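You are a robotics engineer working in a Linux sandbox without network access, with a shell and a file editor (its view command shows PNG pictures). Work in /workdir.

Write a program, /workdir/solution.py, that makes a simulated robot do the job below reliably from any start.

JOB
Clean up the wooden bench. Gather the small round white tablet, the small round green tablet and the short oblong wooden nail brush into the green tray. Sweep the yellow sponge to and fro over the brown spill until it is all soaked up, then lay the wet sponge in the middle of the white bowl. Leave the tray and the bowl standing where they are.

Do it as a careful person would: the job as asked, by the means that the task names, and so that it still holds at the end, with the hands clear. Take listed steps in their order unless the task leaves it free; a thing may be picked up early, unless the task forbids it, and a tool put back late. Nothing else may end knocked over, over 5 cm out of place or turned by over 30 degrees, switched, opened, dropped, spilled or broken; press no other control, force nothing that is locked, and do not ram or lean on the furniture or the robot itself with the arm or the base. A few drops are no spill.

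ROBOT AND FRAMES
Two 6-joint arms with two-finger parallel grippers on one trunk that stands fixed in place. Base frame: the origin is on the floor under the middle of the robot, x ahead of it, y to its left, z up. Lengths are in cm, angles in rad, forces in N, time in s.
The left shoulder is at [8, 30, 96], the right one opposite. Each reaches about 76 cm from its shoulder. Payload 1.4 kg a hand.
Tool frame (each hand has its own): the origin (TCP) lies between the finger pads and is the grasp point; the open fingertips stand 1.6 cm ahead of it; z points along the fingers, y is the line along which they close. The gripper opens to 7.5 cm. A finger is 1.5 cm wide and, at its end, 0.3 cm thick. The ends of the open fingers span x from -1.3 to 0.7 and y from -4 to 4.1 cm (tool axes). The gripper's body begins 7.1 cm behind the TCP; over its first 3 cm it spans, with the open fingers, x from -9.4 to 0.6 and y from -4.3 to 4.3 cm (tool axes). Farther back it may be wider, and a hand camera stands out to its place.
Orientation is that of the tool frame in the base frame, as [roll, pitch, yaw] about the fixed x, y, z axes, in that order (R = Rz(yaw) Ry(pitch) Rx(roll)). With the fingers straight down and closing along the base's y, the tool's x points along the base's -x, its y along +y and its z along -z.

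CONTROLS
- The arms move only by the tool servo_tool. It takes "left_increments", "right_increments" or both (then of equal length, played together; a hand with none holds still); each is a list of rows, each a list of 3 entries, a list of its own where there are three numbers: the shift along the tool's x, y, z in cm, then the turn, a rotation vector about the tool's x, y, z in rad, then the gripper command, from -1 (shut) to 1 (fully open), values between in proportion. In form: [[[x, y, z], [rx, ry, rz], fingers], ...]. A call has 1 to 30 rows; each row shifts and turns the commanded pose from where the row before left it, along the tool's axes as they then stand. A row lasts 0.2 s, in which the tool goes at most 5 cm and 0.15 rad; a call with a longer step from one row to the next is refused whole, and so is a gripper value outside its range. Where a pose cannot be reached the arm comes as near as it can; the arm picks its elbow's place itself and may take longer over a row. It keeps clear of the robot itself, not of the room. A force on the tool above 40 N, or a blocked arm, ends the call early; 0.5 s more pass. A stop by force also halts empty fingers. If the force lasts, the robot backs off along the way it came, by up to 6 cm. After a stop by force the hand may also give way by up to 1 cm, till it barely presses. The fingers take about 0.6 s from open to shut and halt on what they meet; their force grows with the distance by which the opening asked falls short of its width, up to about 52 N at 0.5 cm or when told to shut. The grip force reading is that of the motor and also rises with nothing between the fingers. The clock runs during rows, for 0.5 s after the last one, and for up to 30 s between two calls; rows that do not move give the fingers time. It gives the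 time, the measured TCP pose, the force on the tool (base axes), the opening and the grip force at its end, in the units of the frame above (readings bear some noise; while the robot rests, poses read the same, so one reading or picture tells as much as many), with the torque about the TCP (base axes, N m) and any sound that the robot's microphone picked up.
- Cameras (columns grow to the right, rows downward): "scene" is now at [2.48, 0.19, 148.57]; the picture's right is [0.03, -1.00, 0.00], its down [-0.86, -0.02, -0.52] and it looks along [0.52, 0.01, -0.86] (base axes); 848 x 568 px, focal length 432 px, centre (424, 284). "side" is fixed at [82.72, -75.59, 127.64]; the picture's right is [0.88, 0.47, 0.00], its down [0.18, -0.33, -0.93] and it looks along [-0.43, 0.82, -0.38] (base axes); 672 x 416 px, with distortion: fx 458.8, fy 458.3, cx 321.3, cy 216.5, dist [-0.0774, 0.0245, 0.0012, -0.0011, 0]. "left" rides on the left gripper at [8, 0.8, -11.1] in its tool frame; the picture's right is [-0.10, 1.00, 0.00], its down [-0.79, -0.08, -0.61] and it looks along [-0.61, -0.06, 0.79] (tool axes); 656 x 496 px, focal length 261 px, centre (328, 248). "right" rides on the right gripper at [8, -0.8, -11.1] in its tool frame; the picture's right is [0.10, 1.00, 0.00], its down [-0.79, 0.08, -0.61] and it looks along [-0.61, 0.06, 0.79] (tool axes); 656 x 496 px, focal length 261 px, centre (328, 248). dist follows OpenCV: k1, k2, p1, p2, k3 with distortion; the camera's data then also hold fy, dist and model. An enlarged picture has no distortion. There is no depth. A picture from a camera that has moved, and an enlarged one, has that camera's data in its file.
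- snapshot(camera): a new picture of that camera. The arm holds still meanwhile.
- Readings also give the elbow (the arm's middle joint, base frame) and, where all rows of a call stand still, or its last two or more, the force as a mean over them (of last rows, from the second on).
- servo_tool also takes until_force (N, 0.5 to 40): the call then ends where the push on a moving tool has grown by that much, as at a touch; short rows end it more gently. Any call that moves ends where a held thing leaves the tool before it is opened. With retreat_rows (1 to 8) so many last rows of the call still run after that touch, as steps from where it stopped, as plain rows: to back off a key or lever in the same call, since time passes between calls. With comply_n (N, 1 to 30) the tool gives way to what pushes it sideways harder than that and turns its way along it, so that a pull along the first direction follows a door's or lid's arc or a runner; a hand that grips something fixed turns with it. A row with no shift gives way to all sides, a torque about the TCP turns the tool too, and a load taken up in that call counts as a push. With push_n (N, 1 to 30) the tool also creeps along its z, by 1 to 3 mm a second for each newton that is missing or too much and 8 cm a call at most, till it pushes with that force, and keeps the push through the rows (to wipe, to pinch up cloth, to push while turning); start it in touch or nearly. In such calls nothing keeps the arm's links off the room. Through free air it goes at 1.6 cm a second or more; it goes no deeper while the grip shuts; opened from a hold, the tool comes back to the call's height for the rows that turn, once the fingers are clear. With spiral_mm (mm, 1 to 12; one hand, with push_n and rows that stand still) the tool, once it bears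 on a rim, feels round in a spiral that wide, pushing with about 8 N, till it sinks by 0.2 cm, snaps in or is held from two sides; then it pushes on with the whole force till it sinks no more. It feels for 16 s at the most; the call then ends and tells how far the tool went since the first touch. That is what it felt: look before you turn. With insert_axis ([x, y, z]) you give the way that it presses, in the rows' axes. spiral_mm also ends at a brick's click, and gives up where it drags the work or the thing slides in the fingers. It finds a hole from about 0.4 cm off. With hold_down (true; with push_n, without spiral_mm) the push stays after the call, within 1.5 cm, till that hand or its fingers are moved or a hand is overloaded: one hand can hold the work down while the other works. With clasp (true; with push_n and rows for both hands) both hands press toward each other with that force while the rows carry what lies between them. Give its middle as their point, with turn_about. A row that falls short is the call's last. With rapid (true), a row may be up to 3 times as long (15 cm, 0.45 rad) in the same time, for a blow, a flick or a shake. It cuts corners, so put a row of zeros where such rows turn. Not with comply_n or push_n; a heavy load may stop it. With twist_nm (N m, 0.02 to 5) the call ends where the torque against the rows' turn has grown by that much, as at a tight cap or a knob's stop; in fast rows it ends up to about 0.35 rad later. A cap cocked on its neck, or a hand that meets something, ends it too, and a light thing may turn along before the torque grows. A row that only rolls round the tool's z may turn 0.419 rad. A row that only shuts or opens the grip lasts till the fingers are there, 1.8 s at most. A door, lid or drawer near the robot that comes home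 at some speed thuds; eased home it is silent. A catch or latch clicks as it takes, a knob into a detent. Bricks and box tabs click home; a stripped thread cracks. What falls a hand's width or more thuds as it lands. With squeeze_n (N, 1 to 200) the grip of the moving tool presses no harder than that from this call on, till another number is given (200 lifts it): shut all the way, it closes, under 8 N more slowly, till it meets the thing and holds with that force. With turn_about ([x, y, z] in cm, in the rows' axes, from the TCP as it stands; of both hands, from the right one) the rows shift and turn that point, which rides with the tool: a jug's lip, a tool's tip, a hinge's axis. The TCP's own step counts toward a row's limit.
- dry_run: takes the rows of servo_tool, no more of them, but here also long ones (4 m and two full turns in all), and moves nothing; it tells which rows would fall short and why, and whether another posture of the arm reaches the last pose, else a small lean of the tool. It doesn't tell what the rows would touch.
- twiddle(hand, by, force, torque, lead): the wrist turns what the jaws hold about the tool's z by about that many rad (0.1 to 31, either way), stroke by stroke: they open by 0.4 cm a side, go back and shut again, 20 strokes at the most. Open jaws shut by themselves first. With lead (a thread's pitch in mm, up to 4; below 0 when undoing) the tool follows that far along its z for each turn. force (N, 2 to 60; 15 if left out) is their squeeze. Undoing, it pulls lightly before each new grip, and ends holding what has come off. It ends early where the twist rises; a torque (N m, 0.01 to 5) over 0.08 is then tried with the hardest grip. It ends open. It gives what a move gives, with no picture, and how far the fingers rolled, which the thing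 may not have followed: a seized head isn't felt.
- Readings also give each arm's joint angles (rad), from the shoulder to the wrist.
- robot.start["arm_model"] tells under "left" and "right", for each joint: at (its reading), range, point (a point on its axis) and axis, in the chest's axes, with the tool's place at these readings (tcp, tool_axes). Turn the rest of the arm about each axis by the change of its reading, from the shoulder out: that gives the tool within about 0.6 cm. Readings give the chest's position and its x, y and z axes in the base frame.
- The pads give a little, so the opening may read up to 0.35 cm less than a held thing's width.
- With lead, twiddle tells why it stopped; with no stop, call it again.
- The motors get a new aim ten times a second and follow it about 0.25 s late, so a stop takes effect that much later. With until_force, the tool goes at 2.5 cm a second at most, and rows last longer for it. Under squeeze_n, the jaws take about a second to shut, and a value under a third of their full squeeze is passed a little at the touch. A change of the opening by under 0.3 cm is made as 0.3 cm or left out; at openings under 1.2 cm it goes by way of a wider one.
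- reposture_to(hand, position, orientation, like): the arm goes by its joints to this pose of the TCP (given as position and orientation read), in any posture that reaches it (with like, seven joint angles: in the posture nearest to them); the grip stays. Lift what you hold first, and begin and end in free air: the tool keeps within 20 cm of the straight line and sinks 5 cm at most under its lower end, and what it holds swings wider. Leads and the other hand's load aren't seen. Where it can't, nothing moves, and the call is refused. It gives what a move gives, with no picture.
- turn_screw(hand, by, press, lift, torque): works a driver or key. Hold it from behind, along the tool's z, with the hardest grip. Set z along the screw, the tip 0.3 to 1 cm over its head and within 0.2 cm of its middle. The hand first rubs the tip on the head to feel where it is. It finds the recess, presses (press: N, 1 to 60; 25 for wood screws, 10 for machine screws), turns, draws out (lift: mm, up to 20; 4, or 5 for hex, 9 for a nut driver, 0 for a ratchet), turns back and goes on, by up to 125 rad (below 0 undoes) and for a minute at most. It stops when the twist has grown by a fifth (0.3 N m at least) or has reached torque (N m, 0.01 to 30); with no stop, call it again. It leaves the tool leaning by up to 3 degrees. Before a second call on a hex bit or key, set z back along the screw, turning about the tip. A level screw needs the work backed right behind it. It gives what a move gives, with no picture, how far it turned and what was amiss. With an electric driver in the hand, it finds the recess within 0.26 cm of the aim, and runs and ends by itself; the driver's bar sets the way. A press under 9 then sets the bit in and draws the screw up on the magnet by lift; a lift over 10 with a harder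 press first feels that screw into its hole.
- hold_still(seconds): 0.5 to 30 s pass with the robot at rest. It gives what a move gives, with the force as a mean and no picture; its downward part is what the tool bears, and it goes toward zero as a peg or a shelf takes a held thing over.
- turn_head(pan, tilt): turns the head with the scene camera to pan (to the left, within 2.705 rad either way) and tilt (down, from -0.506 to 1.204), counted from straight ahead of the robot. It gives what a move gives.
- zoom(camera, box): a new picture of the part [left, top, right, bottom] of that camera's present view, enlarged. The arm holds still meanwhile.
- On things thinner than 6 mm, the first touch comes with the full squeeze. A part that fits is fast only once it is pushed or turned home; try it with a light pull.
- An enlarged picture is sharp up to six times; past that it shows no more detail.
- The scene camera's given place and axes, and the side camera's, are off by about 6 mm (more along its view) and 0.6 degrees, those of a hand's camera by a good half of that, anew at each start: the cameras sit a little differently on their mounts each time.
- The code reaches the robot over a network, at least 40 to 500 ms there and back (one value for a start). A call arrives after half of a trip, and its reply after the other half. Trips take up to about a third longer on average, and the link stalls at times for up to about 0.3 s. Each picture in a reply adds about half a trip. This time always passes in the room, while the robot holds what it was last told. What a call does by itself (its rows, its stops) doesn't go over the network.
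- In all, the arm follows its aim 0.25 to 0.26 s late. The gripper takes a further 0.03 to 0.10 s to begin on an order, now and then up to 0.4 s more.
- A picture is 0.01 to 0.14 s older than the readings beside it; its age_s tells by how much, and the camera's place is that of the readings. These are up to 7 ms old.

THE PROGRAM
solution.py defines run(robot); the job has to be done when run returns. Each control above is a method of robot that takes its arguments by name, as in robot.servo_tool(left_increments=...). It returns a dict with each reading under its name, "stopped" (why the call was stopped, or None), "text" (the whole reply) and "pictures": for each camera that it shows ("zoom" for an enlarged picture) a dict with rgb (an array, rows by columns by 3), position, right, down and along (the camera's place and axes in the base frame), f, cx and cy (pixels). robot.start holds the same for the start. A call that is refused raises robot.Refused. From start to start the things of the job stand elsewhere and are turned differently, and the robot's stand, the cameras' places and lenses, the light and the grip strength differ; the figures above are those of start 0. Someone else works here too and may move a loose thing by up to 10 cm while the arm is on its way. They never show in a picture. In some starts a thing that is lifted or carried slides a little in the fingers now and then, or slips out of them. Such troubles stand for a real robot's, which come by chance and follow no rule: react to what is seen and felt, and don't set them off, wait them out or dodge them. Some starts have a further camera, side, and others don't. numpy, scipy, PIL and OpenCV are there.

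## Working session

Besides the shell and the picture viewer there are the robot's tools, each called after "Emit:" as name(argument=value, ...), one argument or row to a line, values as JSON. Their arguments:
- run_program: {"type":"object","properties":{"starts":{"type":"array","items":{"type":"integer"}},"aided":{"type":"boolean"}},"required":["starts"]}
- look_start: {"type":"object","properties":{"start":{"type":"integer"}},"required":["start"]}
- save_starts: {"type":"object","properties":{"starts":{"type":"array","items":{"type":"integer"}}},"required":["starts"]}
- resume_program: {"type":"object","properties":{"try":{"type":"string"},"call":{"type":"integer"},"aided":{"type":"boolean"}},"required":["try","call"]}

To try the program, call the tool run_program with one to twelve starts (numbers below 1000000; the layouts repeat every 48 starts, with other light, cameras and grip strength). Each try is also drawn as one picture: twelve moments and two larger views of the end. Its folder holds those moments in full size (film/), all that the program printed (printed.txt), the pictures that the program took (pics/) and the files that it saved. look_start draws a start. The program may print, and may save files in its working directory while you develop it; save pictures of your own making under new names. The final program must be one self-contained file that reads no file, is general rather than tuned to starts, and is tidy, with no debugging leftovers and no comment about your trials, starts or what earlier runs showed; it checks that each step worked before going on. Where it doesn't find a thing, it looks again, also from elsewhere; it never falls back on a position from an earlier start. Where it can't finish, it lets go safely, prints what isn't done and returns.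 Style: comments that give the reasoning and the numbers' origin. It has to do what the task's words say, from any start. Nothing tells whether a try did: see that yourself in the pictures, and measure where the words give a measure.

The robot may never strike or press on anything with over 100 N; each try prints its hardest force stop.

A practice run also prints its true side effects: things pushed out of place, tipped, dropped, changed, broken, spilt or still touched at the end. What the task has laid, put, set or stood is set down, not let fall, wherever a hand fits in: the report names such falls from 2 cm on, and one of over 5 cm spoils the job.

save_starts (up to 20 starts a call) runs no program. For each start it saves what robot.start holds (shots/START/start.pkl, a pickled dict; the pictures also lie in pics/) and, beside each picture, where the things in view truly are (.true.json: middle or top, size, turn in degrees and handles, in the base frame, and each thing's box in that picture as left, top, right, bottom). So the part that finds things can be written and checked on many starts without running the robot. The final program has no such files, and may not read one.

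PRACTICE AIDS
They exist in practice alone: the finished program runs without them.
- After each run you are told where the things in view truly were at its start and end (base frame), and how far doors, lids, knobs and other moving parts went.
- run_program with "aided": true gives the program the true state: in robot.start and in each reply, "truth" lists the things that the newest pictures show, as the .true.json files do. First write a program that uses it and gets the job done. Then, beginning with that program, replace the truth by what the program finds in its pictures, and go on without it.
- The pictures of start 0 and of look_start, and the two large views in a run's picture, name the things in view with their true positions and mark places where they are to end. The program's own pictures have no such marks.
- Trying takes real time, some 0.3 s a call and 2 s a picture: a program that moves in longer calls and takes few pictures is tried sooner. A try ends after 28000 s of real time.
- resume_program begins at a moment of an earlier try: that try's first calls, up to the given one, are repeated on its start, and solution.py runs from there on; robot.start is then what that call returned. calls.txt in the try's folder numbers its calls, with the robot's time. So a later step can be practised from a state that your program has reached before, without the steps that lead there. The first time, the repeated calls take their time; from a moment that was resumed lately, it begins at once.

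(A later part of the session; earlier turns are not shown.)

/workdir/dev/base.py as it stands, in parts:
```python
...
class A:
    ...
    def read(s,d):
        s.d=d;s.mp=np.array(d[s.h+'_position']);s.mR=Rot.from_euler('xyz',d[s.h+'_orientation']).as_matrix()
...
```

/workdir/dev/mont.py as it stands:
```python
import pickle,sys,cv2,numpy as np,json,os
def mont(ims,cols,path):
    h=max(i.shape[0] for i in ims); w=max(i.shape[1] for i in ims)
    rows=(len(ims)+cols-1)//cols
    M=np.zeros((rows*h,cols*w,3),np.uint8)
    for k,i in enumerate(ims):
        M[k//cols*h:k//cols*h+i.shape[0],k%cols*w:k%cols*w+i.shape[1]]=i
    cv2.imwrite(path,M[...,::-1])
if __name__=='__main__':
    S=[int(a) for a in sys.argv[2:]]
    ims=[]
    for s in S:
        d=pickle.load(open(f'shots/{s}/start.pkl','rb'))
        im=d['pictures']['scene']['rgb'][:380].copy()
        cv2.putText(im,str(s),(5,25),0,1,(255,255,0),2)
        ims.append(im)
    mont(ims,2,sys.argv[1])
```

```bash
cd /workdir && cat src/e_job.py
```

```text
# ------------------------------------------------------------------- the job

ATTEMPTS = 8            # at each thing, before it is left undone
MOVED = 4.5             # head and hand camera differ by up to 4 cm; more means that it was moved
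NUDGED = 2.0            # the same for two looks of one hand, which differ by up to 1.5 cm
MIDDLE = 1.6            # the sponge counts as in the bowl's middle within this


@dataclass(frozen=True)
class Load:
    """What a hand holds, and the pose it was taken in."""
    arm: Arm
    kind: str
    grasp: Plan
    offset: np.ndarray      # to add to a place that the head sees, for this arm to get there


class Job:
    """Looks at the bench, does the next thing that is not yet done, and looks again."""

    def __init__(self, robot):
        self.robot = robot
        self.arms = Arm(robot, "left"), Arm(robot, "right")
        self.things = {}            # as of the last survey
        self.overview = None        # that survey's first view
        self.spill = None           # its points as first seen
        self.dry = False
        self.gathered = set()       # litter that lay right way up in the tray when last seen
        self.load = None
        self.tried = {kind: [] for kind in HOLDS}
        self.misses = dict.fromkeys([*THINGS, SPILL], 0)

    # Looking

    def head_view(self):
        return View(self.robot.snapshot(camera="scene")["pictures"]["scene"])

    def close_view(self, wide, area):
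        """An enlargement of an area of the bench, given the head's present view."""
        pixels = wide.project(grid(*area.T, [BENCH_Z]))
        size = np.array(wide.hidden.shape[::-1])
        box = np.r_[np.clip(pixels.min(0), 0, size - 40), np.clip(pixels.max(0), 40, size)]
        return View(self.robot.zoom(camera="scene", box=box.astype(int).tolist())["pictures"]["zoom"])

    def views(self):
        """Ever more searching looks: the whole bench, enlarged, sideways, then from the hands."""
        yield self.overview
        for y in (0, 35, -35):
            yield self.close_view(self.overview, np.array([[28, y - 30], [78, y + 30]]))
        for pan in (0.5, -0.5):
            self.robot.turn_head(pan=pan, tilt=1.05)
            yield self.head_view()
        for arm in self.arms:
            for x, y, heading in ((42, 50, -10), (46, 30, 0), (42, 4, 10), (40, 4, -50)):
                arm.travel(np.array([x, y * arm.outward, CLEAR_Z + 8]), attitude(heading * arm.outward, 15),
                           CLEAR_Z + 5)
                yield arm.look()
            arm.park()

    def home(self):
        """Both hands beside the robot, and the head facing the bench."""
        for arm in self.arms:
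            arm.park()
        self.robot.turn_head(pan=0.05, tilt=0.9)

    def survey(self):
        """Find everything afresh.

        Not searched for are things that two full searches have missed, and those
        last seen in the tray, where one may well hide another.
        """
        self.home()
        self.overview, self.things = self.head_view(), {}
        for view in self.views():
            for kind in THINGS:
                if kind not in self.things and (thing := view.find(kind)):
                    self.things[kind] = self.grounded(thing, view)
                if kind in FLOOR and kind in self.things and not view.on_hand:
                    view.hide_front(self.things[kind])
            if self.spill is None:
                self.spill = view.puddle()
            if all(self.misses[kind] >= 2 for kind in self.missing() - self.gathered):
                break
        for kind in self.missing():
            self.misses[kind] += 1
        if TRAY in self.things:
            self.gathered &= self.missing()
            self.gathered |= {kind for kind, thing in self.things.items()
                              if kind in LITTER and self.holds(TRAY, thing) and not thing.bristles}
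        if view is not self.overview:
            self.home()

    def missing(self):
        lost = set(THINGS) - set(self.things)
        return lost | {SPILL} if self.spill is None else lost

    def grounded(self, thing, view):
        """The sighting at the height of what it lies on; the head's line of sight then shifts it."""
        floors = [FLOOR[kind] for kind in FLOOR if thing.kind in HOLDS and self.holds(kind, thing)]
        floor = max(floors, default=0.0)
        thing = replace(thing, foot=np.r_[thing.foot[:2], BENCH_Z + floor])
        return view.fit(thing) if floor and not view.on_hand and not thing.bristles else thing

    def holds(self, container, thing):
        return thing is not None and container in self.things and self.things[container].covers(thing)

    def others(self, kind):
        """What the hand has to keep clear of. The bowl counts as solid, so not while the thing is in it."""
        skipped = (kind, BOWL) if self.holds(BOWL, self.things.get(kind)) else (kind,)
        return [thing for thing in self.things.values() if thing.kind not in skipped]

    def hand_by(self, container):
        return self.arms[int(self.things[container].foot[1] < 0)]

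    def leftovers(self):
        """The points at and around the spill that are still wet."""
        area = np.array([self.spill.min(0) - 4, self.spill.max(0) + 4])[:, :2]
        view = self.close_view(self.overview, area + [[-3], [3]])
        for thing in self.others(SPONGE):
            view.hide(thing.hull())
        return view.drops(area)

    # Taking and setting down

    def sight(self, view, expected, within):
        """The thing in a hand's view; if it is not about where expected, start over."""
        thing = view.find(expected.kind, expected)
        if thing is None or apart(thing.foot, expected.foot) > within:
            raise Trouble(f"the {expected.kind} is not where it was")
        if abs(turned := thing.turned_from(expected)) > 20:
            raise Trouble(f"the {expected.kind} has been turned")
        return replace(thing, yaw=expected.yaw + turned)

    def check_neighbours(self, view, thing):
        """Start over if a loose thing has been moved near; up to 2 cm is the cameras' own difference."""
        shift = thing.foot - self.things[thing.kind].foot
        for other in self.others(thing.kind):
            seen = other.kind in HOLDS and other.kind not in self.gathered and view.find(other.kind, other)
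            if seen and apart(seen.foot, thing.foot) < 12 and apart(seen.foot - shift, other.foot) > 3:
                raise Trouble(f"the {other.kind} has been moved")

    def check_hold(self):
        if self.load.arm.opening < 0.6:     # half a tablet's thickness
            raise Trouble(f"the {self.load.kind} has slipped out of the fingers")

    def pick(self, arm, thing, plan):
        """Close in on a thing in stages, aiming anew at each, grip it, and return the last sighting.

        A thing that will be hidden from the camera low down is sighted once and
        taken on that. So is an overturned brush, whose outline is ragged close up.
        """
        kind, hold, first_yaw = thing.kind, HOLDS[thing.kind], thing.yaw
        self.tried[kind].append(plan)
        blind = sight_room(arm, plan.point, plan.axes, thing, self.others(kind)) < 1.2
        arm.set_grip(hold.opening, rows=0)
        arm.travel(vantage(arm, plan, thing, self.others(kind)), plan.axes, CLEAR_Z)
        for first_look in (True, False):
            view = arm.look()
            thing = self.sight(view, thing, MOVED if first_look else NUDGED)
            if first_look:
                self.check_neighbours(view, thing)
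            axes = turn_z(thing.yaw - first_yaw) @ plan.axes
            if apart(arm.point, thing.foot) > 3:
                arm.slide(np.r_[thing.foot[:2], arm.aim[2]], axes)
            arm.settle(thing.foot + (thing.shape.size[2] + 2.2) * UP, axes)    # tips 1.6 cm over it
            if blind or thing.bristles:
                break
        if not thing.shape.round:
            self.enclose(arm, thing, axes)
        elif blind:
            arm.touch_down(thing.foot[2] + hold.height, axes)
        else:
            self.straddle(arm, thing, axes)
        grasp = replace(plan, point=arm.point, angles=angles_of(arm.axes))
        arm.set_grip(0, rows=5, squeeze_n=hold.squeeze)
        if not hold.widths[0] < arm.opening < hold.widths[1]:
            raise Trouble(f"the fingers have no good grip on the {kind}")
        # Of the difference between the two cameras, about two thirds holds for other places too.
        self.load = Load(arm, kind, grasp, (thing.foot - plan.point) * [0.7, 0.7, 0])
        return thing

    def enclose(self, arm, thing, axes):
        """Bring the pads down beside an oblong thing, to the height at which it is held."""
        point = thing.foot + HOLDS[thing.kind].height * UP
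        arm.settle(point, axes, step=1.0)
        # The ragged outline of an overturned brush tells its height badly, so the tips feel for the bench.
        if thing.bristles and arm.touch_down(thing.foot[2] + 0.8, axes, deeper=2.5):
            point[2] = arm.point[2] - 0.6 + HOLDS[BRUSH].height
            arm.settle(point, axes, step=1.0)
        # While the fingers shut the hand creeps toward its aim, so that must not lie off in height.
        arm.slide(np.r_[arm.aim[:2], point[2]], axes)

    def straddle(self, arm, tablet, axes):
        """Stand the fingertips on the bench beside a tablet, with its middle between the pads."""
        for _ in range(3):
            arm.touch_down(tablet.foot[2] + TABLET_HOLD.height, axes)
            tablet = self.sight(arm.look(), tablet, NUDGED)
            along, across, high = (arm.point - tablet.foot) @ turn_z(angles_of(arm.axes)[0])
            # The pads are 1.4 cm wide, and the tips have to be lower than the tablet's top.
            if abs(along) < 0.55 and abs(across) < 1.0 and high < 1.6:
                return
            arm.rise(tablet.foot[2] + 3.0, axes)
            arm.settle(tablet.foot + 3.0 * UP, axes)
        raise Trouble(f"the fingers do not get down beside the {tablet.kind}")

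    def carry(self, plan):
        """Lift the load till it clears the tray by 2.5 cm, and swing it over a planned pose."""
        arm, kind = self.load.arm, self.load.kind
        tilt = np.linalg.norm(plan.axes[2] - self.load.grasp.axes[2])       # one end then hangs lower
        height = CLEAR_Z - 0.5 + HOLDS[kind].height + tilt * SHAPES[kind].size[0] / 4
        arm.rise(height)
        self.check_hold()
        arm.travel(np.r_[plan.point[:2], height + 0.5], plan.axes, height - 1)
        self.check_hold()

    def set_down(self, point, axes, back_out=False):
        """Lower the load until it is borne, then open just enough and go straight up.

        With a finger under the load, the hand has to `back_out` along the fingers
        first, and wider open, or the load would jam between them and come along.
        """
        arm, shape = self.load.arm, SHAPES[self.load.kind]
        arm.settle(np.r_[point[:2], arm.point[2]], axes, within=0.5)
        arm.settle(point + 2.2 * UP, axes, within=0.4)
        if not arm.touch_down(point[2] + 0.7, axes, deeper=3.0):
            raise Trouble(f"nothing bears the {self.load.kind}")
        self.load = None
        arm.set_grip(shape.size[1] + (2.0 if back_out else 1.3))
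        if back_out:
            arm.slide(arm.aim - 6 * axes[:, 2], step=1.0)
        arm.rise(CLEAR_Z)

    def lay_in(self, container, plan):
        """Carry the load to a container and set it down at its planned place within that.

        The hand's own view of the container counts, failing that the head's. The soft
        sponge is sighted too, since wiping shifts it in the fingers.
        """
        arm, kind = self.load.arm, self.load.kind
        # The hand's camera sees little of what is over 7 cm behind the fingers, so it stops short.
        short = (container.shape.size[0] / 2 - 7) * turn_z(plan.angles[0])[:, 0]
        self.carry(replace(plan, point=container.foot - short))
        view = arm.look(empty=False)
        gripped = Thing(kind, arm.point - HOLDS[kind].height * UP, angles_of(arm.axes)[0])
        held = view.fit(gripped) if kind == SPONGE else gripped
        view.hide(held.hull())
        seen = view.find(container.kind, container)
        if seen is None or abs(seen.turned_from(container)) > 20:
            # The arm hides part of it from the head, so failing to see it is no sign that it has moved.
            seen = self.head_view().find(container.kind, container) or container
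            seen = replace(seen, foot=seen.foot + self.load.offset)
        target = seen.foot + turn_z(seen.turned_from(container)) @ (plan.point - container.foot)
        if held.match > 0.4:        # less than for a free sponge, as the fingers pinch its outline in
            target += gripped.foot - held.foot
        self.set_down(target, plan.axes)

    def let_go(self):
        """After trouble: put back what is still held where it was taken, and clear the hands."""
        if self.load:
            arm, grasp = self.load.arm, self.load.grasp
            with suppress(Trouble, self.robot.Refused):
                arm.set_grip(0)     # gives emptied fingers the time to meet
                self.check_hold()
                if apart(arm.point, grasp.point) > 3:
                    self.carry(grasp)
                self.set_down(grasp.point, grasp.axes)
            self.load = None
        for arm in self.arms:
            if arm.grip == -1:      # still told to shut
                arm.set_grip(FULL_OPENING)
            arm.rise(CLEAR_Z)

    # The steps

    def best_grasp(self, kind, obstacles):
        """Cost, arm and plan for taking litter. The hand across from the tray costs a second trip."""
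        options = [(np.inf, None, None)]
        for arm in self.arms:
            if plan := plan_grasp(arm, self.things[kind], obstacles, self.tried[kind]):
                options.append((plan.cost + 4 * (arm is not self.hand_by(TRAY)), arm, plan))
        return min(options, key=lambda option: option[0])

    def gather(self, kind, later):
        """Into the tray; if that hand reaches it badly, the other first brings it nearer.

        Where litter that is to be gathered `later` is in the hand's way, that goes first.
        An overturned brush is first rolled upright, for as long as there are attempts left.
        """
        thing, tray = self.things[kind], self.things[TRAY]
        others, near = self.others(kind), self.hand_by(TRAY)
        cost, arm, plan = self.best_grasp(kind, others)
        for first in later:
            if self.best_grasp(kind, [other for other in others if other.kind != first])[0] < cost - 1.5:
                return self.gather(first, later[later.index(first) + 1:])
        if plan is None:
            self.tried[kind].append(None)
            raise Trouble(f"the {kind} is out of reach")
        thing = self.pick(arm, thing, plan)
        if thing.bristles and len(self.tried[kind]) < ATTEMPTS:
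            return self.roll(thing)
        if arm is near:
            spots, cost = tray_spots(tray, kind, self.overview.place)
        else:
            spots = self.overview.bare_spots(thing.shape.size[0] / 2 + 2.5, self.things[kind])
            cost = (apart(spots, np.r_[near.model.base, 0]) / 25) ** 2
        plan = plan_put(arm, kind, self.load.grasp, spots, cost, others)
        if plan is None:
            raise Trouble(f"there is no place to set the {kind} down")
        if arm is near:
            return self.lay_in(tray, plan)
        self.carry(plan)
        self.set_down(plan.point + self.load.offset, plan.axes)

    def roll(self, brush):
        """Give the held, overturned brush a quarter turn toward upright, on a bare part of the bench."""
        spots = self.overview.bare_spots(6.5, replace(self.things[BRUSH], kind=OVERTURNED))
        plan = plan_roll(self.load.arm, brush, self.load.grasp, spots, self.others(BRUSH))
        if plan is None:
            raise Trouble("there is no room to turn the brush over")
        self.carry(plan)
        self.set_down(plan.point + self.load.offset, plan.axes, back_out=True)

    def wipe(self, wet, press):
        """Sweep the held sponge to and fro over the wet points, aiming `press` cm into the bench."""
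        arm, grasp = self.load.arm, self.load.grasp
        yaw = arm.model.bearing(wet.mean(0)) / 2        # half-way between the arm's line and square on
        axes = attitude(yaw, *grasp.angles[1:])
        strokes = wipe_strokes(wet, yaw)
        # Shorten the strokes that would take the sponge to within 1.5 cm of another thing.
        for _ in range(20):
            for stroke in strokes:
                hull = Thing(SPONGE, stroke, yaw).hull()
                if any(thing.beyond(hull).min() < 1.5 for thing in self.others(SPONGE)):
                    stroke += 0.1 * (wet.mean(0) - stroke)
        strokes += self.load.offset
        height = BENCH_Z + HOLDS[SPONGE].height
        if apart(arm.point, strokes[0]) > 9 or self.holds(BOWL, self.things[SPONGE]):
            self.carry(replace(grasp, point=strokes[0], angles=angles_of(axes)))
        else:
            arm.rise(grasp.point[2] + 2)
            self.check_hold()
        arm.settle(np.r_[strokes[0, :2], height + 3], axes, within=0.5)
        if not arm.touch_down(height + 1, axes, deeper=3.5):
            raise Trouble("the sponge does not meet the bench")
        level = arm.point[2] - press
        corners = np.vstack([arm.aim, strokes + (level - BENCH_Z) * UP])
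        points = np.vstack([np.linspace(a, b, 6)[1:] for a, b in zip(corners, corners[1:])])
        arm.follow(points, np.array([arm.model.eased(point, axes) for point in points]), step=2.0)
        self.check_hold()
        arm.rise(height + 3)

    def wipe_and_stow(self):
        """Wipe until the bench shows no liquid, then lay the sponge in the middle of the bowl."""
        sponge, bowl, others = self.things[SPONGE], self.things[BOWL], self.others(SPONGE)
        arm = self.hand_by(BOWL)
        wet = np.vstack([self.spill, self.leftovers()])     # with the splashes around it
        lean = wiping_lean(arm, wet, arm.model.bearing(wet.mean(0)) / 2)
        plan = plan_grasp(arm, sponge, others, self.tried[SPONGE], lean)
        if plan is None:
            self.tried[SPONGE].append(None)
            raise Trouble("the sponge is out of reach")
        self.pick(arm, sponge, plan)
        others = [thing for thing in others if thing.kind != BOWL]
        put = plan_put(arm, SPONGE, self.load.grasp, bowl.foot[None] + FLOOR[BOWL] * UP, np.zeros(1), others)
        if put is None:
            raise Trouble("the bowl is out of reach")
        for press in (0.8, 1.2, 1.6, 2.0):      # about 4 N at first, and harder while liquid is left
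            if not self.dry:
                self.wipe(wet, press)
            self.carry(put)         # which also takes the hand out of the head's view of the spill
            wet = self.leftovers()
            self.dry = not len(wet)
            if self.dry:
                break
        self.lay_in(bowl, put)

    # Keeping track

    def undone(self):
        """What the last survey leaves to do: a description for each kind of thing concerned."""
        tasks = {kind: f"the {kind} is not in the tray, or is overturned"
                 for kind in LITTER if kind not in self.gathered}
        sponge, bowl = self.things.get(SPONGE), self.things.get(BOWL)
        if not self.dry:
            tasks[SPONGE] = "the spill is not all soaked up"
        elif not sponge or not bowl or apart(sponge.foot, bowl.foot) > MIDDLE:
            tasks[SPONGE] = "the sponge is not in the middle of the bowl"
        return tasks

    def advance(self):
        """Survey the bench and do the next step; False when there is none that can be done."""
        self.survey()
        self.dry = self.dry and not len(self.leftovers())
        ready = []
        for kind in self.undone():
            missing = {kind, *((BOWL, SPILL) if kind == SPONGE else (TRAY,))} & self.missing()
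            if not ready and any(self.misses[lost] < 2 for lost in missing):
                return True
            if not missing and len(self.tried[kind]) < ATTEMPTS:
                ready.append(kind)
        if litter := [kind for kind in ready if kind in LITTER]:
            self.gather(litter[0], litter[1:])
        elif ready:
            self.wipe_and_stow()
        return bool(ready)


def run(robot):
    job = Job(robot)
    for _ in range(5 * ATTEMPTS):       # four things to move, and some rounds of searching
        try:
            if not job.advance():
                break
        except (Trouble, robot.Refused) as trouble:
            print(f"Starting over, as {trouble}.")
            with suppress(Trouble, robot.Refused):
                job.let_go()
    for task in job.undone().values():
        print(f"Not done: {task}.")
```

```bash
cd /workdir && cat src/b_vision.py
```

```text
# -------------------------------------------------------------------- seeing

# Tints are (log R/G, log G/B) less the bench's own in the same picture, which
# takes out both shading and the camera's colour cast. Each entry gives the tint and
# the distance to the nearest other tint that is likely to lie next to it.
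TINTS = {
    WHITE: ((-0.18, -0.27), 0.32),
    BOWL: ((-0.19, -0.30), 0.34),
    GREEN: ((-0.42, -0.03), 0.36),
    TRAY: ((-0.70, 0.17), 0.55),
    SPONGE: ((-0.04, 0.50), 0.50),
}
WOOD = np.array([0.21, 0.30])               # the bench's usual tint
BENCH_TOP = np.array([[38.0, -44.0], [85.0, 80.0]])     # a part of it, wherever the robot stands
WORK_AREA = np.array([[26.0, -66.0], [80.0, 66.0]])     # what the hands can reach, and a little more
# The edge strength all round that a sighting needs. Chance outlines score up to 0.6 for a
# small white disc and under 0.4 for the larger shapes; the brush, above all its ragged
# tufts, and the bowl contrast least.
NEEDED = {WHITE: 0.7, GREEN: 0.65, BRUSH: 0.5, OVERTURNED: 0.4, SPONGE: 0.5, TRAY: 0.45, BOWL: 0.42}


def sample(image, pixels):
    """Values at a two-dimensional array of pixels; NaN beyond the picture."""
    pixels = np.clip(pixels, -9, 1e4).astype(np.float32)
    return cv2.remap(image.astype(np.float32), pixels, None, cv2.INTER_LINEAR, borderValue=np.nan)


class View:
    """A picture together with its camera."""

    def __init__(self, picture, on_hand=False):
        self.place = np.array(picture["position"], float)
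        self.axes = np.array([picture[name] for name in ("right", "down", "along")], float)
        self.f, self.centre = picture["f"], np.array([picture["cx"], picture["cy"]]) - 0.5
        self.on_hand = on_hand
        rgb = np.log(cv2.GaussianBlur(np.float32(picture["rgb"]), (0, 0), 0.8) + 4)
        colour = np.dstack([rgb[..., 0] - rgb[..., 1], rgb[..., 1] - rgb[..., 2], rgb.mean(-1)])
        self.red, self.yellow, self.light = np.moveaxis(colour - self.bench_colour(colour), -1, 0)
        self.hidden = np.zeros(self.red.shape, np.uint8)

    def bench_colour(self, colour):
        """The commonest wood-like colour where the bench top should be; there is other wood in the room."""
        pixels = grid(*(np.arange(0, size, 4) for size in colour.shape[1::-1]))
        rays = np.c_[(pixels - self.centre) / self.f, np.ones(len(pixels))] @ self.axes
        spots = self.place + rays * (BENCH_Z - self.place[2]) / np.minimum(rays[:, 2:], -1e-3)
        colours = colour[pixels[:, 1], pixels[:, 0]]
        on_bench = ((spots[:, :2] > BENCH_TOP[0]) & (spots[:, :2] < BENCH_TOP[1])).all(1)
        on_bench &= colours[:, 2] > 4       # not the black hand, nor deep shadow
        bench = np.r_[WOOD, np.median(colours[:, 2])]
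        for spread in (0.15, 0.1, 0.06, 0.04):      # close in on it from the usual tint
            alike = on_bench & (np.abs(colours[:, :2] - bench[:2]).max(1) < spread)
            if alike.sum() > 100:
                bench = np.median(colours[alike], 0)
        return bench

    def project(self, points):
        seen = (points - self.place) @ self.axes.T
        return self.centre + self.f * seen[..., :2] / np.maximum(seen[..., 2:], 0.01)

    def silhouette(self, hull):
        return cv2.convexHull(np.int32(np.clip(self.project(hull), -5000, 5000)))

    def hide(self, hull):
        """Mark what lies behind a convex body as unseen."""
        corners = self.silhouette(hull)
        cv2.fillConvexPoly(self.hidden, corners, 1)
        cv2.polylines(self.hidden, [corners], True, 1, 5)

    def hide_front(self, container):
        """Mark what lies behind a container's near wall as unseen."""
        rim = container.hull()[-len(RING):]
        for a, b in zip(rim, np.roll(rim, 1, 0)):
            if np.cross(b - a, self.place - a)[2] > 0:
                self.hide(np.vstack([a, b, [a, b] - container.shape.size[2] * UP]))

    def tinted(self, tint, rival):
        return ramp(np.hypot(self.red - tint[0], self.yellow - tint[1]), 0.75 * rival, 0.25 * rival)

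    def tray_pixels(self):
        """The tray's silhouette with all that lies in it: the hull of the largest green patch."""
        patches, _ = cv2.findContours(np.uint8(self.tinted(*TINTS[TRAY]) > 0.7), cv2.RETR_EXTERNAL,
                                      cv2.CHAIN_APPROX_SIMPLE)
        mask = np.zeros_like(self.hidden)
        if patches:
            cv2.fillConvexPoly(mask, cv2.convexHull(max(patches, key=cv2.contourArea)), 1)
        return cv2.erode(mask, np.ones((5, 5), np.uint8))

    def filled(self, likeness):
        """With gaps closed that are as wide as those between the brush's tufts, 0.6 cm."""
        return ndimage.grey_closing(likeness, int(0.6 * self.f / (self.place[2] - BENCH_Z + 5)) | 1)

    def bristly(self):
        """How much each pixel looks like the brush's tufts: grey, but not green, pink or black."""
        grey = ramp(self.yellow, -0.03, -0.1) * ramp(self.red, -0.33, -0.25) * ramp(self.red, 0.08, 0.02)
        return self.filled(grey * ramp(self.light, -1.3, -0.9) * (1 - self.hidden))

    def likeness(self, kind):
        """How much each pixel looks like that kind of thing, 0 to 1; NaN where hidden."""
        if kind == BRUSH:
            # Wood on wood: a shade warmer than the bench, which shadow also warms a little.
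            warmth = self.red + 0.5 * self.yellow + 0.04 * self.light
            like = ramp(warmth, 0.02, 0.075) * ramp(warmth, 0.26, 0.18) * ramp(self.red, -0.02, 0.015)
            like = np.where(self.tray_pixels(), self.tinted((0.02, 0.12), 0.45), like)
        elif kind == OVERTURNED:
            like = self.filled(np.fmax(self.likeness(BRUSH), self.bristly()))
        elif kind == SPILL:
            # Even a drop is redder by 0.2; the damp mark that wiping leaves, by only 0.05.
            like = ramp(self.red, 0.08, 0.18) * ramp(self.yellow, 0.05, 0.15) * ramp(self.light, 0, -0.3)
        else:
            like = self.tinted(*TINTS[kind])
        if kind == WHITE:       # the black fingers and the grey floor have the same tint, but are darker
            like = like * ramp(self.light, -1.0, -0.6)
        if kind == BOWL:        # likewise; and what lies in the bowl belongs to its silhouette
            like = np.maximum(like * ramp(self.light, -0.6, 0.3), 0.7 * self.tinted(*TINTS[SPONGE]))
        return np.where(self.hidden, np.nan, like)

    def from_above(self, image, area, height, pitch):
        """Resample onto a level grid over an area: the grid's points, and the values there."""
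        xs, ys = (np.arange(low, high, pitch) for low, high in area.T)
        points = grid(xs, ys, [height]).reshape(len(xs), len(ys), 3)
        return points, sample(image, self.project(points))

    def outline(self, hull, count=72):
        """Points of a convex body, evenly spaced on its silhouette, and the outward pixel normals."""
        pixels = self.project(hull)
        order = cv2.convexHull(np.float32(pixels), returnPoints=False)[:, 0]
        order = np.r_[order, order[0]]
        along = np.r_[0, np.cumsum(np.linalg.norm(np.diff(pixels[order], axis=0), axis=1))]
        at = np.linspace(0, along[-1], count, endpoint=False)
        points = np.stack([np.interp(at, along, values) for values in hull[order].T], -1)
        tangents = self.project(np.roll(points, -1, 0)) - self.project(np.roll(points, 1, 0))
        return points, tangents[:, ::-1] * [1, -1] / (np.linalg.norm(tangents, axis=1)[:, None] + 1e-9)

    def align(self, hulls, likeness, slack, bands):
        """Shift and turn rigid bodies until their outlines lie on the edges in a likeness map.

        Each round looks across the outline, within a narrower band (cm), for the
        step from like to unlike, and solves for the pose by weighted least
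        squares. Returns shift and turn (six numbers) and the edge strength found.
        """
        middle, pose = np.vstack(hulls).mean(0), np.zeros(6)
        for band in bands:
            turn = Rotation.from_rotvec(pose[3:]).as_matrix()
            moved = [middle + pose[:3] + (hull - middle) @ turn.T for hull in hulls]
            points, normals = map(np.vstack, zip(*map(self.outline, moved)))
            pixels, depth = self.project(points), (points - self.place) @ self.axes[2]
            if depth.min() < 2:
                return pose, 0.0
            reach = max(band * self.f / depth.mean(), 1.5)
            blur = max(reach / 3, 1.5)
            across = np.arange(-reach - 2 * blur, reach + 2 * blur, blur / 4)
            profile = sample(likeness, pixels[:, None] + across[:, None] * normals[:, None])
            # A Gaussian's slope, four samples wide, answers a full step with 1 / (4 sqrt(2 pi)).
            step = -10 * ndimage.gaussian_filter1d(profile, 4, axis=1, order=1, mode="nearest", truncate=2.5)
            step, across = step[:, np.abs(across) <= reach], across[np.abs(across) <= reach]
            seen = ~np.isnan(step[:, len(across) // 2])
            step = np.nan_to_num(step).clip(0, 1)
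            peaks = (step * (1 - 0.3 * (across / reach) ** 2)) ** 8 + 1e-12
            best = across[peaks.argmax(1)]
            peaks *= np.abs(across - best[:, None]) < blur
            miss, strength = peaks @ across / peaks.sum(1), step.max(1) * seen
            # Pixels of outward travel for each cm of shift and each radian of turn.
            aside = ((pixels - self.centre) * normals).sum(1)
            gain = np.c_[self.f * normals, -aside] @ self.axes / depth[:, None]
            gain = np.c_[gain, np.cross(points - middle - pose[:3], gain)]
            change = np.zeros(6)
            for _ in range(4):
                # Neighbours share their errors, so a point counts as good to only two blurs.
                weight = (strength / (2 * blur)) ** 2 / (1 + ((miss - gain @ change) / blur) ** 2)
                change = np.linalg.solve((gain.T * weight) @ gain + np.diag(slack**-2.0),
                                         (gain.T * weight) @ miss - pose / slack**2)
            pose = pose + change
        return pose, strength.sum() / max(seen.sum(), 0.5 * len(seen))

    def fit(self, guess, likeness=None):
        """The thing as this picture shows it, starting from a guess within a centimetre or two.

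        To a hand's camera the bench is tilted and raised as the arm's readings are
        off, and that is the frame to aim in. To the head's, it is where it should be.
        """
        likeness = self.likeness(guess.kind) if likeness is None else likeness
        tilt = 0.06 if self.on_hand else 0.01
        pose, match = self.align([guess.hull()], likeness, np.array([5, 5, 1, tilt, tilt, 0.5]),
                                 (1.2, 1.0, 0.7, 0.5, 0.3, 0.2, 0.15))
        foot = guess.foot + pose[:3]
        if not self.on_hand:
            sight = foot + guess.shape.size[2] / 2 * UP - self.place
            foot = foot - sight * pose[2] / sight[2]
        return replace(guess, foot=foot, yaw=guess.yaw + np.degrees(pose[5]), match=match)

    def find(self, kind, near=None):
        """A thing anywhere or near an earlier sighting, or None; of the brush also how it lies."""
        thing = next(iter(self.search(kind, near)), None)
        for block in self.search(OVERTURNED, near) if kind == BRUSH else ():
            if (thing is None or apart(thing.foot, block.foot) < 3) and (side := self.bristle_side(block)):
                return replace(block, kind=BRUSH, bristles=side)
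        return thing

    def bristle_side(self, block):
        """Toward which side of this outline bristles show on top; () if it is no overturned brush.

        On its side the brush has them along one edge, on its back along both.
        Either way a third or more of it is wood, which sets it apart from other grey things.
        """
        turn = turn_z(block.yaw)
        lines = grid(np.linspace(-3, 3, 13), [-1.45, -1.15, -0.85, 0.85, 1.15, 1.45], [3.1])
        grey = sample(self.bristly(), self.project(block.foot + lines.reshape(13, 6, 3) @ turn.T))
        # An upright brush shows some grey under its near edge, so the outermost lines count less.
        right, left = (np.nan_to_num(grey).mean(0) * [0.8, 1, 1, 1, 1, 0.8]).reshape(2, 3).max(1)
        inside = cv2.fillConvexPoly(np.zeros_like(self.hidden), self.silhouette(block.hull()), 1)
        wood = np.nansum(self.likeness(BRUSH) * inside) / max(inside.sum(), 1)
        if max(left, right) > 0.55 and wood > 0.22:
            return tuple(turn[:, 1] * (1 if left > right else -1))
        return ()

    def search(self, kind, near, within=14.0):
        """The good matches for a kind of thing, best first.

        Candidates are the places where, seen from above, the thing's plan is
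        filled with its colour and a border around the plan is not.
        """
        shape, likeness, pitch = SHAPES[kind], self.likeness(kind), 0.3
        border, floor = 0.3 * shape.size[1], BENCH_Z if near is None else near.foot[2]
        half = np.hypot(*shape.size[:2]) / 2 + border
        area = WORK_AREA if near is None else near.foot[:2] + np.outer([-1, 1], [within + half] * 2)
        height = np.mean([shape.layers[0][0], shape.size[2], shape.size[2]])
        points, plan = self.from_above(likeness, area, floor + height, pitch)
        span = np.arange(-int(half / pitch), int(half / pitch) + 1) * pitch
        layers = np.dstack([np.nan_to_num(plan), ~np.isnan(plan)])

        def mean(region):
            total, seen = np.moveaxis(cv2.filter2D(layers, -1, region / region.sum()), -1, 0)
            return total / np.maximum(seen, 0.4)

        yaws, scores = [0] if shape.round else np.arange(0, 180, 15), []
        for yaw in yaws:
            beyond = Thing(kind, np.zeros(3), yaw).beyond(grid(span, span, [0])).reshape(len(span), -1)
            scores.append(mean(beyond < 0) - mean((beyond > 0.2) & (beyond < 0.2 + border)))
        score, turned = np.max(scores, 0), np.argmax(scores, 0)
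        if near is not None:
            score[apart(points, near.foot) > within] = 0
        peaks = np.argwhere((score > 0.15) & (score == ndimage.maximum_filter(score, 9)))
        guesses = [Thing(kind, points[i, j] - height * UP, yaws[turned[i, j]])
                   for i, j in sorted(peaks, key=lambda peak: -score[tuple(peak)])[:5]]
        guesses += [Thing(kind, near.foot, near.yaw)] if near else []
        fits = [self.fit(guess, likeness) for guess in guesses]
        return sorted((fit for fit in fits if fit.match > NEEDED[kind]), key=lambda fit: -fit.match)

    def puddle(self):
        """The points of the largest patch of liquid, or None; no other brown thing covers 8 cm2."""
        points, wet = self.from_above(self.likeness(SPILL), WORK_AREA, BENCH_Z, 0.2)
        labels, count = ndimage.label(ndimage.binary_opening(wet > 0.5, np.ones((2, 2))))
        largest = max((points[labels == label + 1] for label in range(count)), key=len, default=[])
        return largest if len(largest) * 0.2**2 > 8 else None

    def drops(self, area):
        """The points of all liquid in an area, down to faint drops 2 mm across."""
        points, wet = self.from_above(self.likeness(SPILL), area, BENCH_Z, 0.1)
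        return points[ndimage.binary_opening(wet > 0.15, np.ones((2, 2)))]

    def bare_spots(self, room, lifted):
        """Places, 2 cm apart, with that much bare and dry bench top all round, now that a thing is lifted."""
        bare = cv2.fillConvexPoly(np.float32(self.tinted((0, 0), 0.25)), self.silhouette(lifted.hull()), 1)
        points, bare = self.from_above(self.filled(bare), WORK_AREA, BENCH_Z, 0.5)
        clear = 0.5 * ndimage.distance_transform_edt(np.pad(bare > 0.5, 1))[1:-1, 1:-1]
        return points[::4, ::4][clear[::4, ::4] > room]


class HandCamera:
    """A hand's camera, with the error of its mount read off the fingertips in its own pictures."""

    # A finger's corners in the tool frame, y counted outward from its pad: the end, then the rest.
    END = np.array([(0.65, 0, 1.55), (0.65, 0.25, 1.55), (-0.7, 0, 1.5), (0.65, 0.7, -1.4), (-1.6, 0, 0)])
    FINGER = np.vstack([END, [(0.65, 2.3, -5.4), (0.65, 2.3, -7), (-5, 0, -4.5), (-5, 2, -8)]])
    BODY = grid([0.65, -9], [-4.3, 4.3], [-6.5, -11]) - PINCH

    def __init__(self, picture, point, axes, opening):
        view = View(picture)
        self.offset, self.turn = (view.place - point) @ axes, view.axes @ axes
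        self.error, self.match = np.zeros(3), 0.35      # the clearest fit so far; a poorer one is chance
        self.view(picture, opening, True)

    def view(self, picture, opening, empty):
        """The view with the hand masked out; an empty hand also refines the calibration."""
        view = View(picture, on_hand=True)
        axes = view.axes.T @ self.turn
        point = view.place - axes @ self.offset

        def both(corners):
            return [point + ((corners + [0, opening / 2, 0]) * [1, side, 1] - PINCH) @ axes.T
                    for side in (-1, 1)]

        if empty:
            around = cv2.GaussianBlur(ndimage.maximum_filter(view.light, 17), (0, 0), 5)
            darkness, slack = -2 * np.exp(view.light - around), np.array([1.0] * 3 + [1e-3] * 3)
            # The tips are thin, so the fit is begun from several places within the mount's error.
            for start in grid([-0.4, 0, 0.4], [-0.6, 0, 0.6]) @ view.axes[:2]:
                pose, match = view.align([end + start for end in both(self.END)], darkness, slack,
                                         (0.5, 0.5, 0.4, 0.3, 0.2, 0.15))
                if match > self.match:
                    self.match, self.error = match, (start + pose[:3]) @ axes
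        view.place = view.place - axes @ self.error
        for hull in both(self.FINGER) + [point + self.BODY @ axes.T]:
            view.hide(hull)
        return view
```

```bash
cd /workdir && ls runs | tail -12 && cat dev/wiped.py && python dev/wiped.py runs/024*
```

```text
022_start29
022_start30
022_start31
023_start27
024_start144
024_start202
024_start27
024_start31
024_start52
024_start58
024_start61
024_start65
import sys,glob,cv2,numpy as np; sys.path.insert(0,'dev')
from mont import mont
ims=[]
for r in sys.argv[1:]:
    z=sorted(glob.glob(r+'/pics/*zoom.png')); s=sorted(glob.glob(r+'/pics/*scene.png'))
    a=cv2.resize(cv2.imread(z[-1])[...,::-1],(318,213),interpolation=cv2.INTER_AREA) if z else np.zeros((213,318,3),np.uint8)
    b=cv2.imread(s[-1])[175:388,140:730,::-1]
    im=np.hstack([b,a]).copy(); cv2.putText(im,r.split('/')[-1],(4,16),0,.55,(255,255,0),2); ims.append(im)
mont(ims,2,'dev/a.png')
```

View /workdir/dev/a.png

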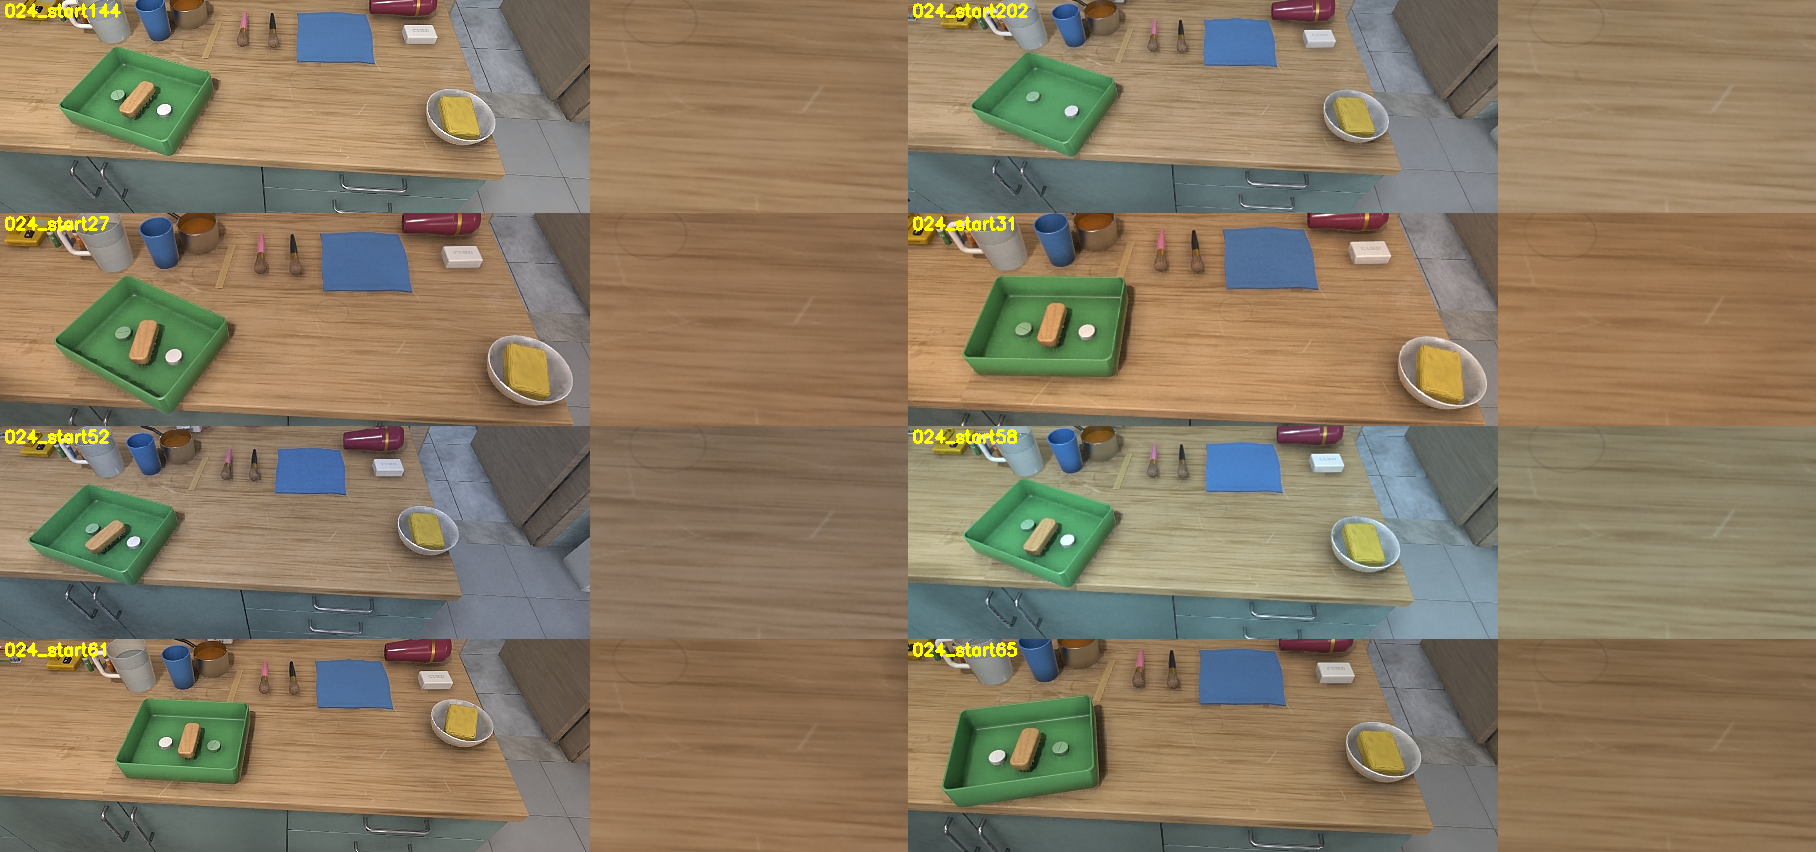

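```bash
cd /workdir && cat dev/build.sh && dev/build.sh final && wc -l solution.py && awk 'length>110' solution.py | wc -l && grep -nE "truth|open\(|imwrite|pickle|trace|log\(|print\(" solution.py; python -m pyflakes solution.py 2>&1 | head; python -c "import ast;ast.parse(open('solution.py').read())" && cp solution.py dev/final_v2.py && diff dev/final_v1.py dev/final_v2.py
```

```text
#!/bin/bash
cd /workdir
cat src/a_head.py src/b_vision.py src/c_arm.py src/d_plan.py src/e_job.py > solution.py
if [ "$1" != final ]; then cat dev/trace.py >> solution.py; fi
python -m py_compile solution.py && wc -l solution.py
1293 solution.py
1293 solution.py
0
167:        rgb = np.log(cv2.GaussianBlur(np.float32(picture["rgb"]), (0, 0), 0.8) + 4)
1289:            print(f"Starting over, as {trouble}.")
1293:        print(f"Not done: {task}.")
python3.13: No module named pyflakes
721c721
<     widths: tuple       # openings that mean it is held; the pads give, the sponge squashes
---
>     widths: tuple       # openings that mean a good grip; the pads give, the sponge squashes
729c729,730
<     SPONGE: Hold(1.8, FULL_OPENING, 12, (1.5, 6.3)),
---
>     # Below the sponge's middle, or the pads ride up over its edge; the tips still clear the bench.
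>     SPONGE: Hold(1.5, FULL_OPENING, 12, (2.4, 6.3)),
1016,1018c1017,1018
<         low, high = HOLDS[self.load.kind].widths
<         if not low < self.load.arm.opening < high:
<             raise Trouble(f"the {self.load.kind} is not in the fingers")
---
>         if self.load.arm.opening < 0.6:     # half a tablet's thickness
>             raise Trouble(f"the {self.load.kind} has slipped out of the fingers")
1048,1050c1048
<         # Of the difference between the two cameras, about two thirds holds for other places too.
<         offset = (thing.foot - plan.point) * [0.7, 0.7, 0]
<         self.load = Load(arm, kind, replace(plan, point=arm.point, angles=angles_of(arm.axes)), offset)
---
>         grasp = replace(plan, point=arm.point, angles=angles_of(arm.axes))
1052c1050,1053
<         self.check_hold()
---
>         if not hold.widths[0] < arm.opening < hold.widths[1]:
>             raise Trouble(f"the fingers have no good grip on the {kind}")
>         # Of the difference between the two cameras, about two thirds holds for other places too.
>         self.load = Load(arm, kind, grasp, (thing.foot - plan.point) * [0.7, 0.7, 0])
1134c1135,1136
<             try:
---
>             with suppress(Trouble, self.robot.Refused):
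>                 arm.set_grip(0)     # gives emptied fingers the time to meet
1139,1141c1141
<             except (Trouble, self.robot.Refused):
<                 self.load = None
<                 arm.set_grip(FULL_OPENING)
---
>             self.load = None
1142a1143,1144
>             if arm.grip == -1:      # still told to shut
>                 arm.set_grip(FULL_OPENING)
1212a1215
>             self.check_hold()
```

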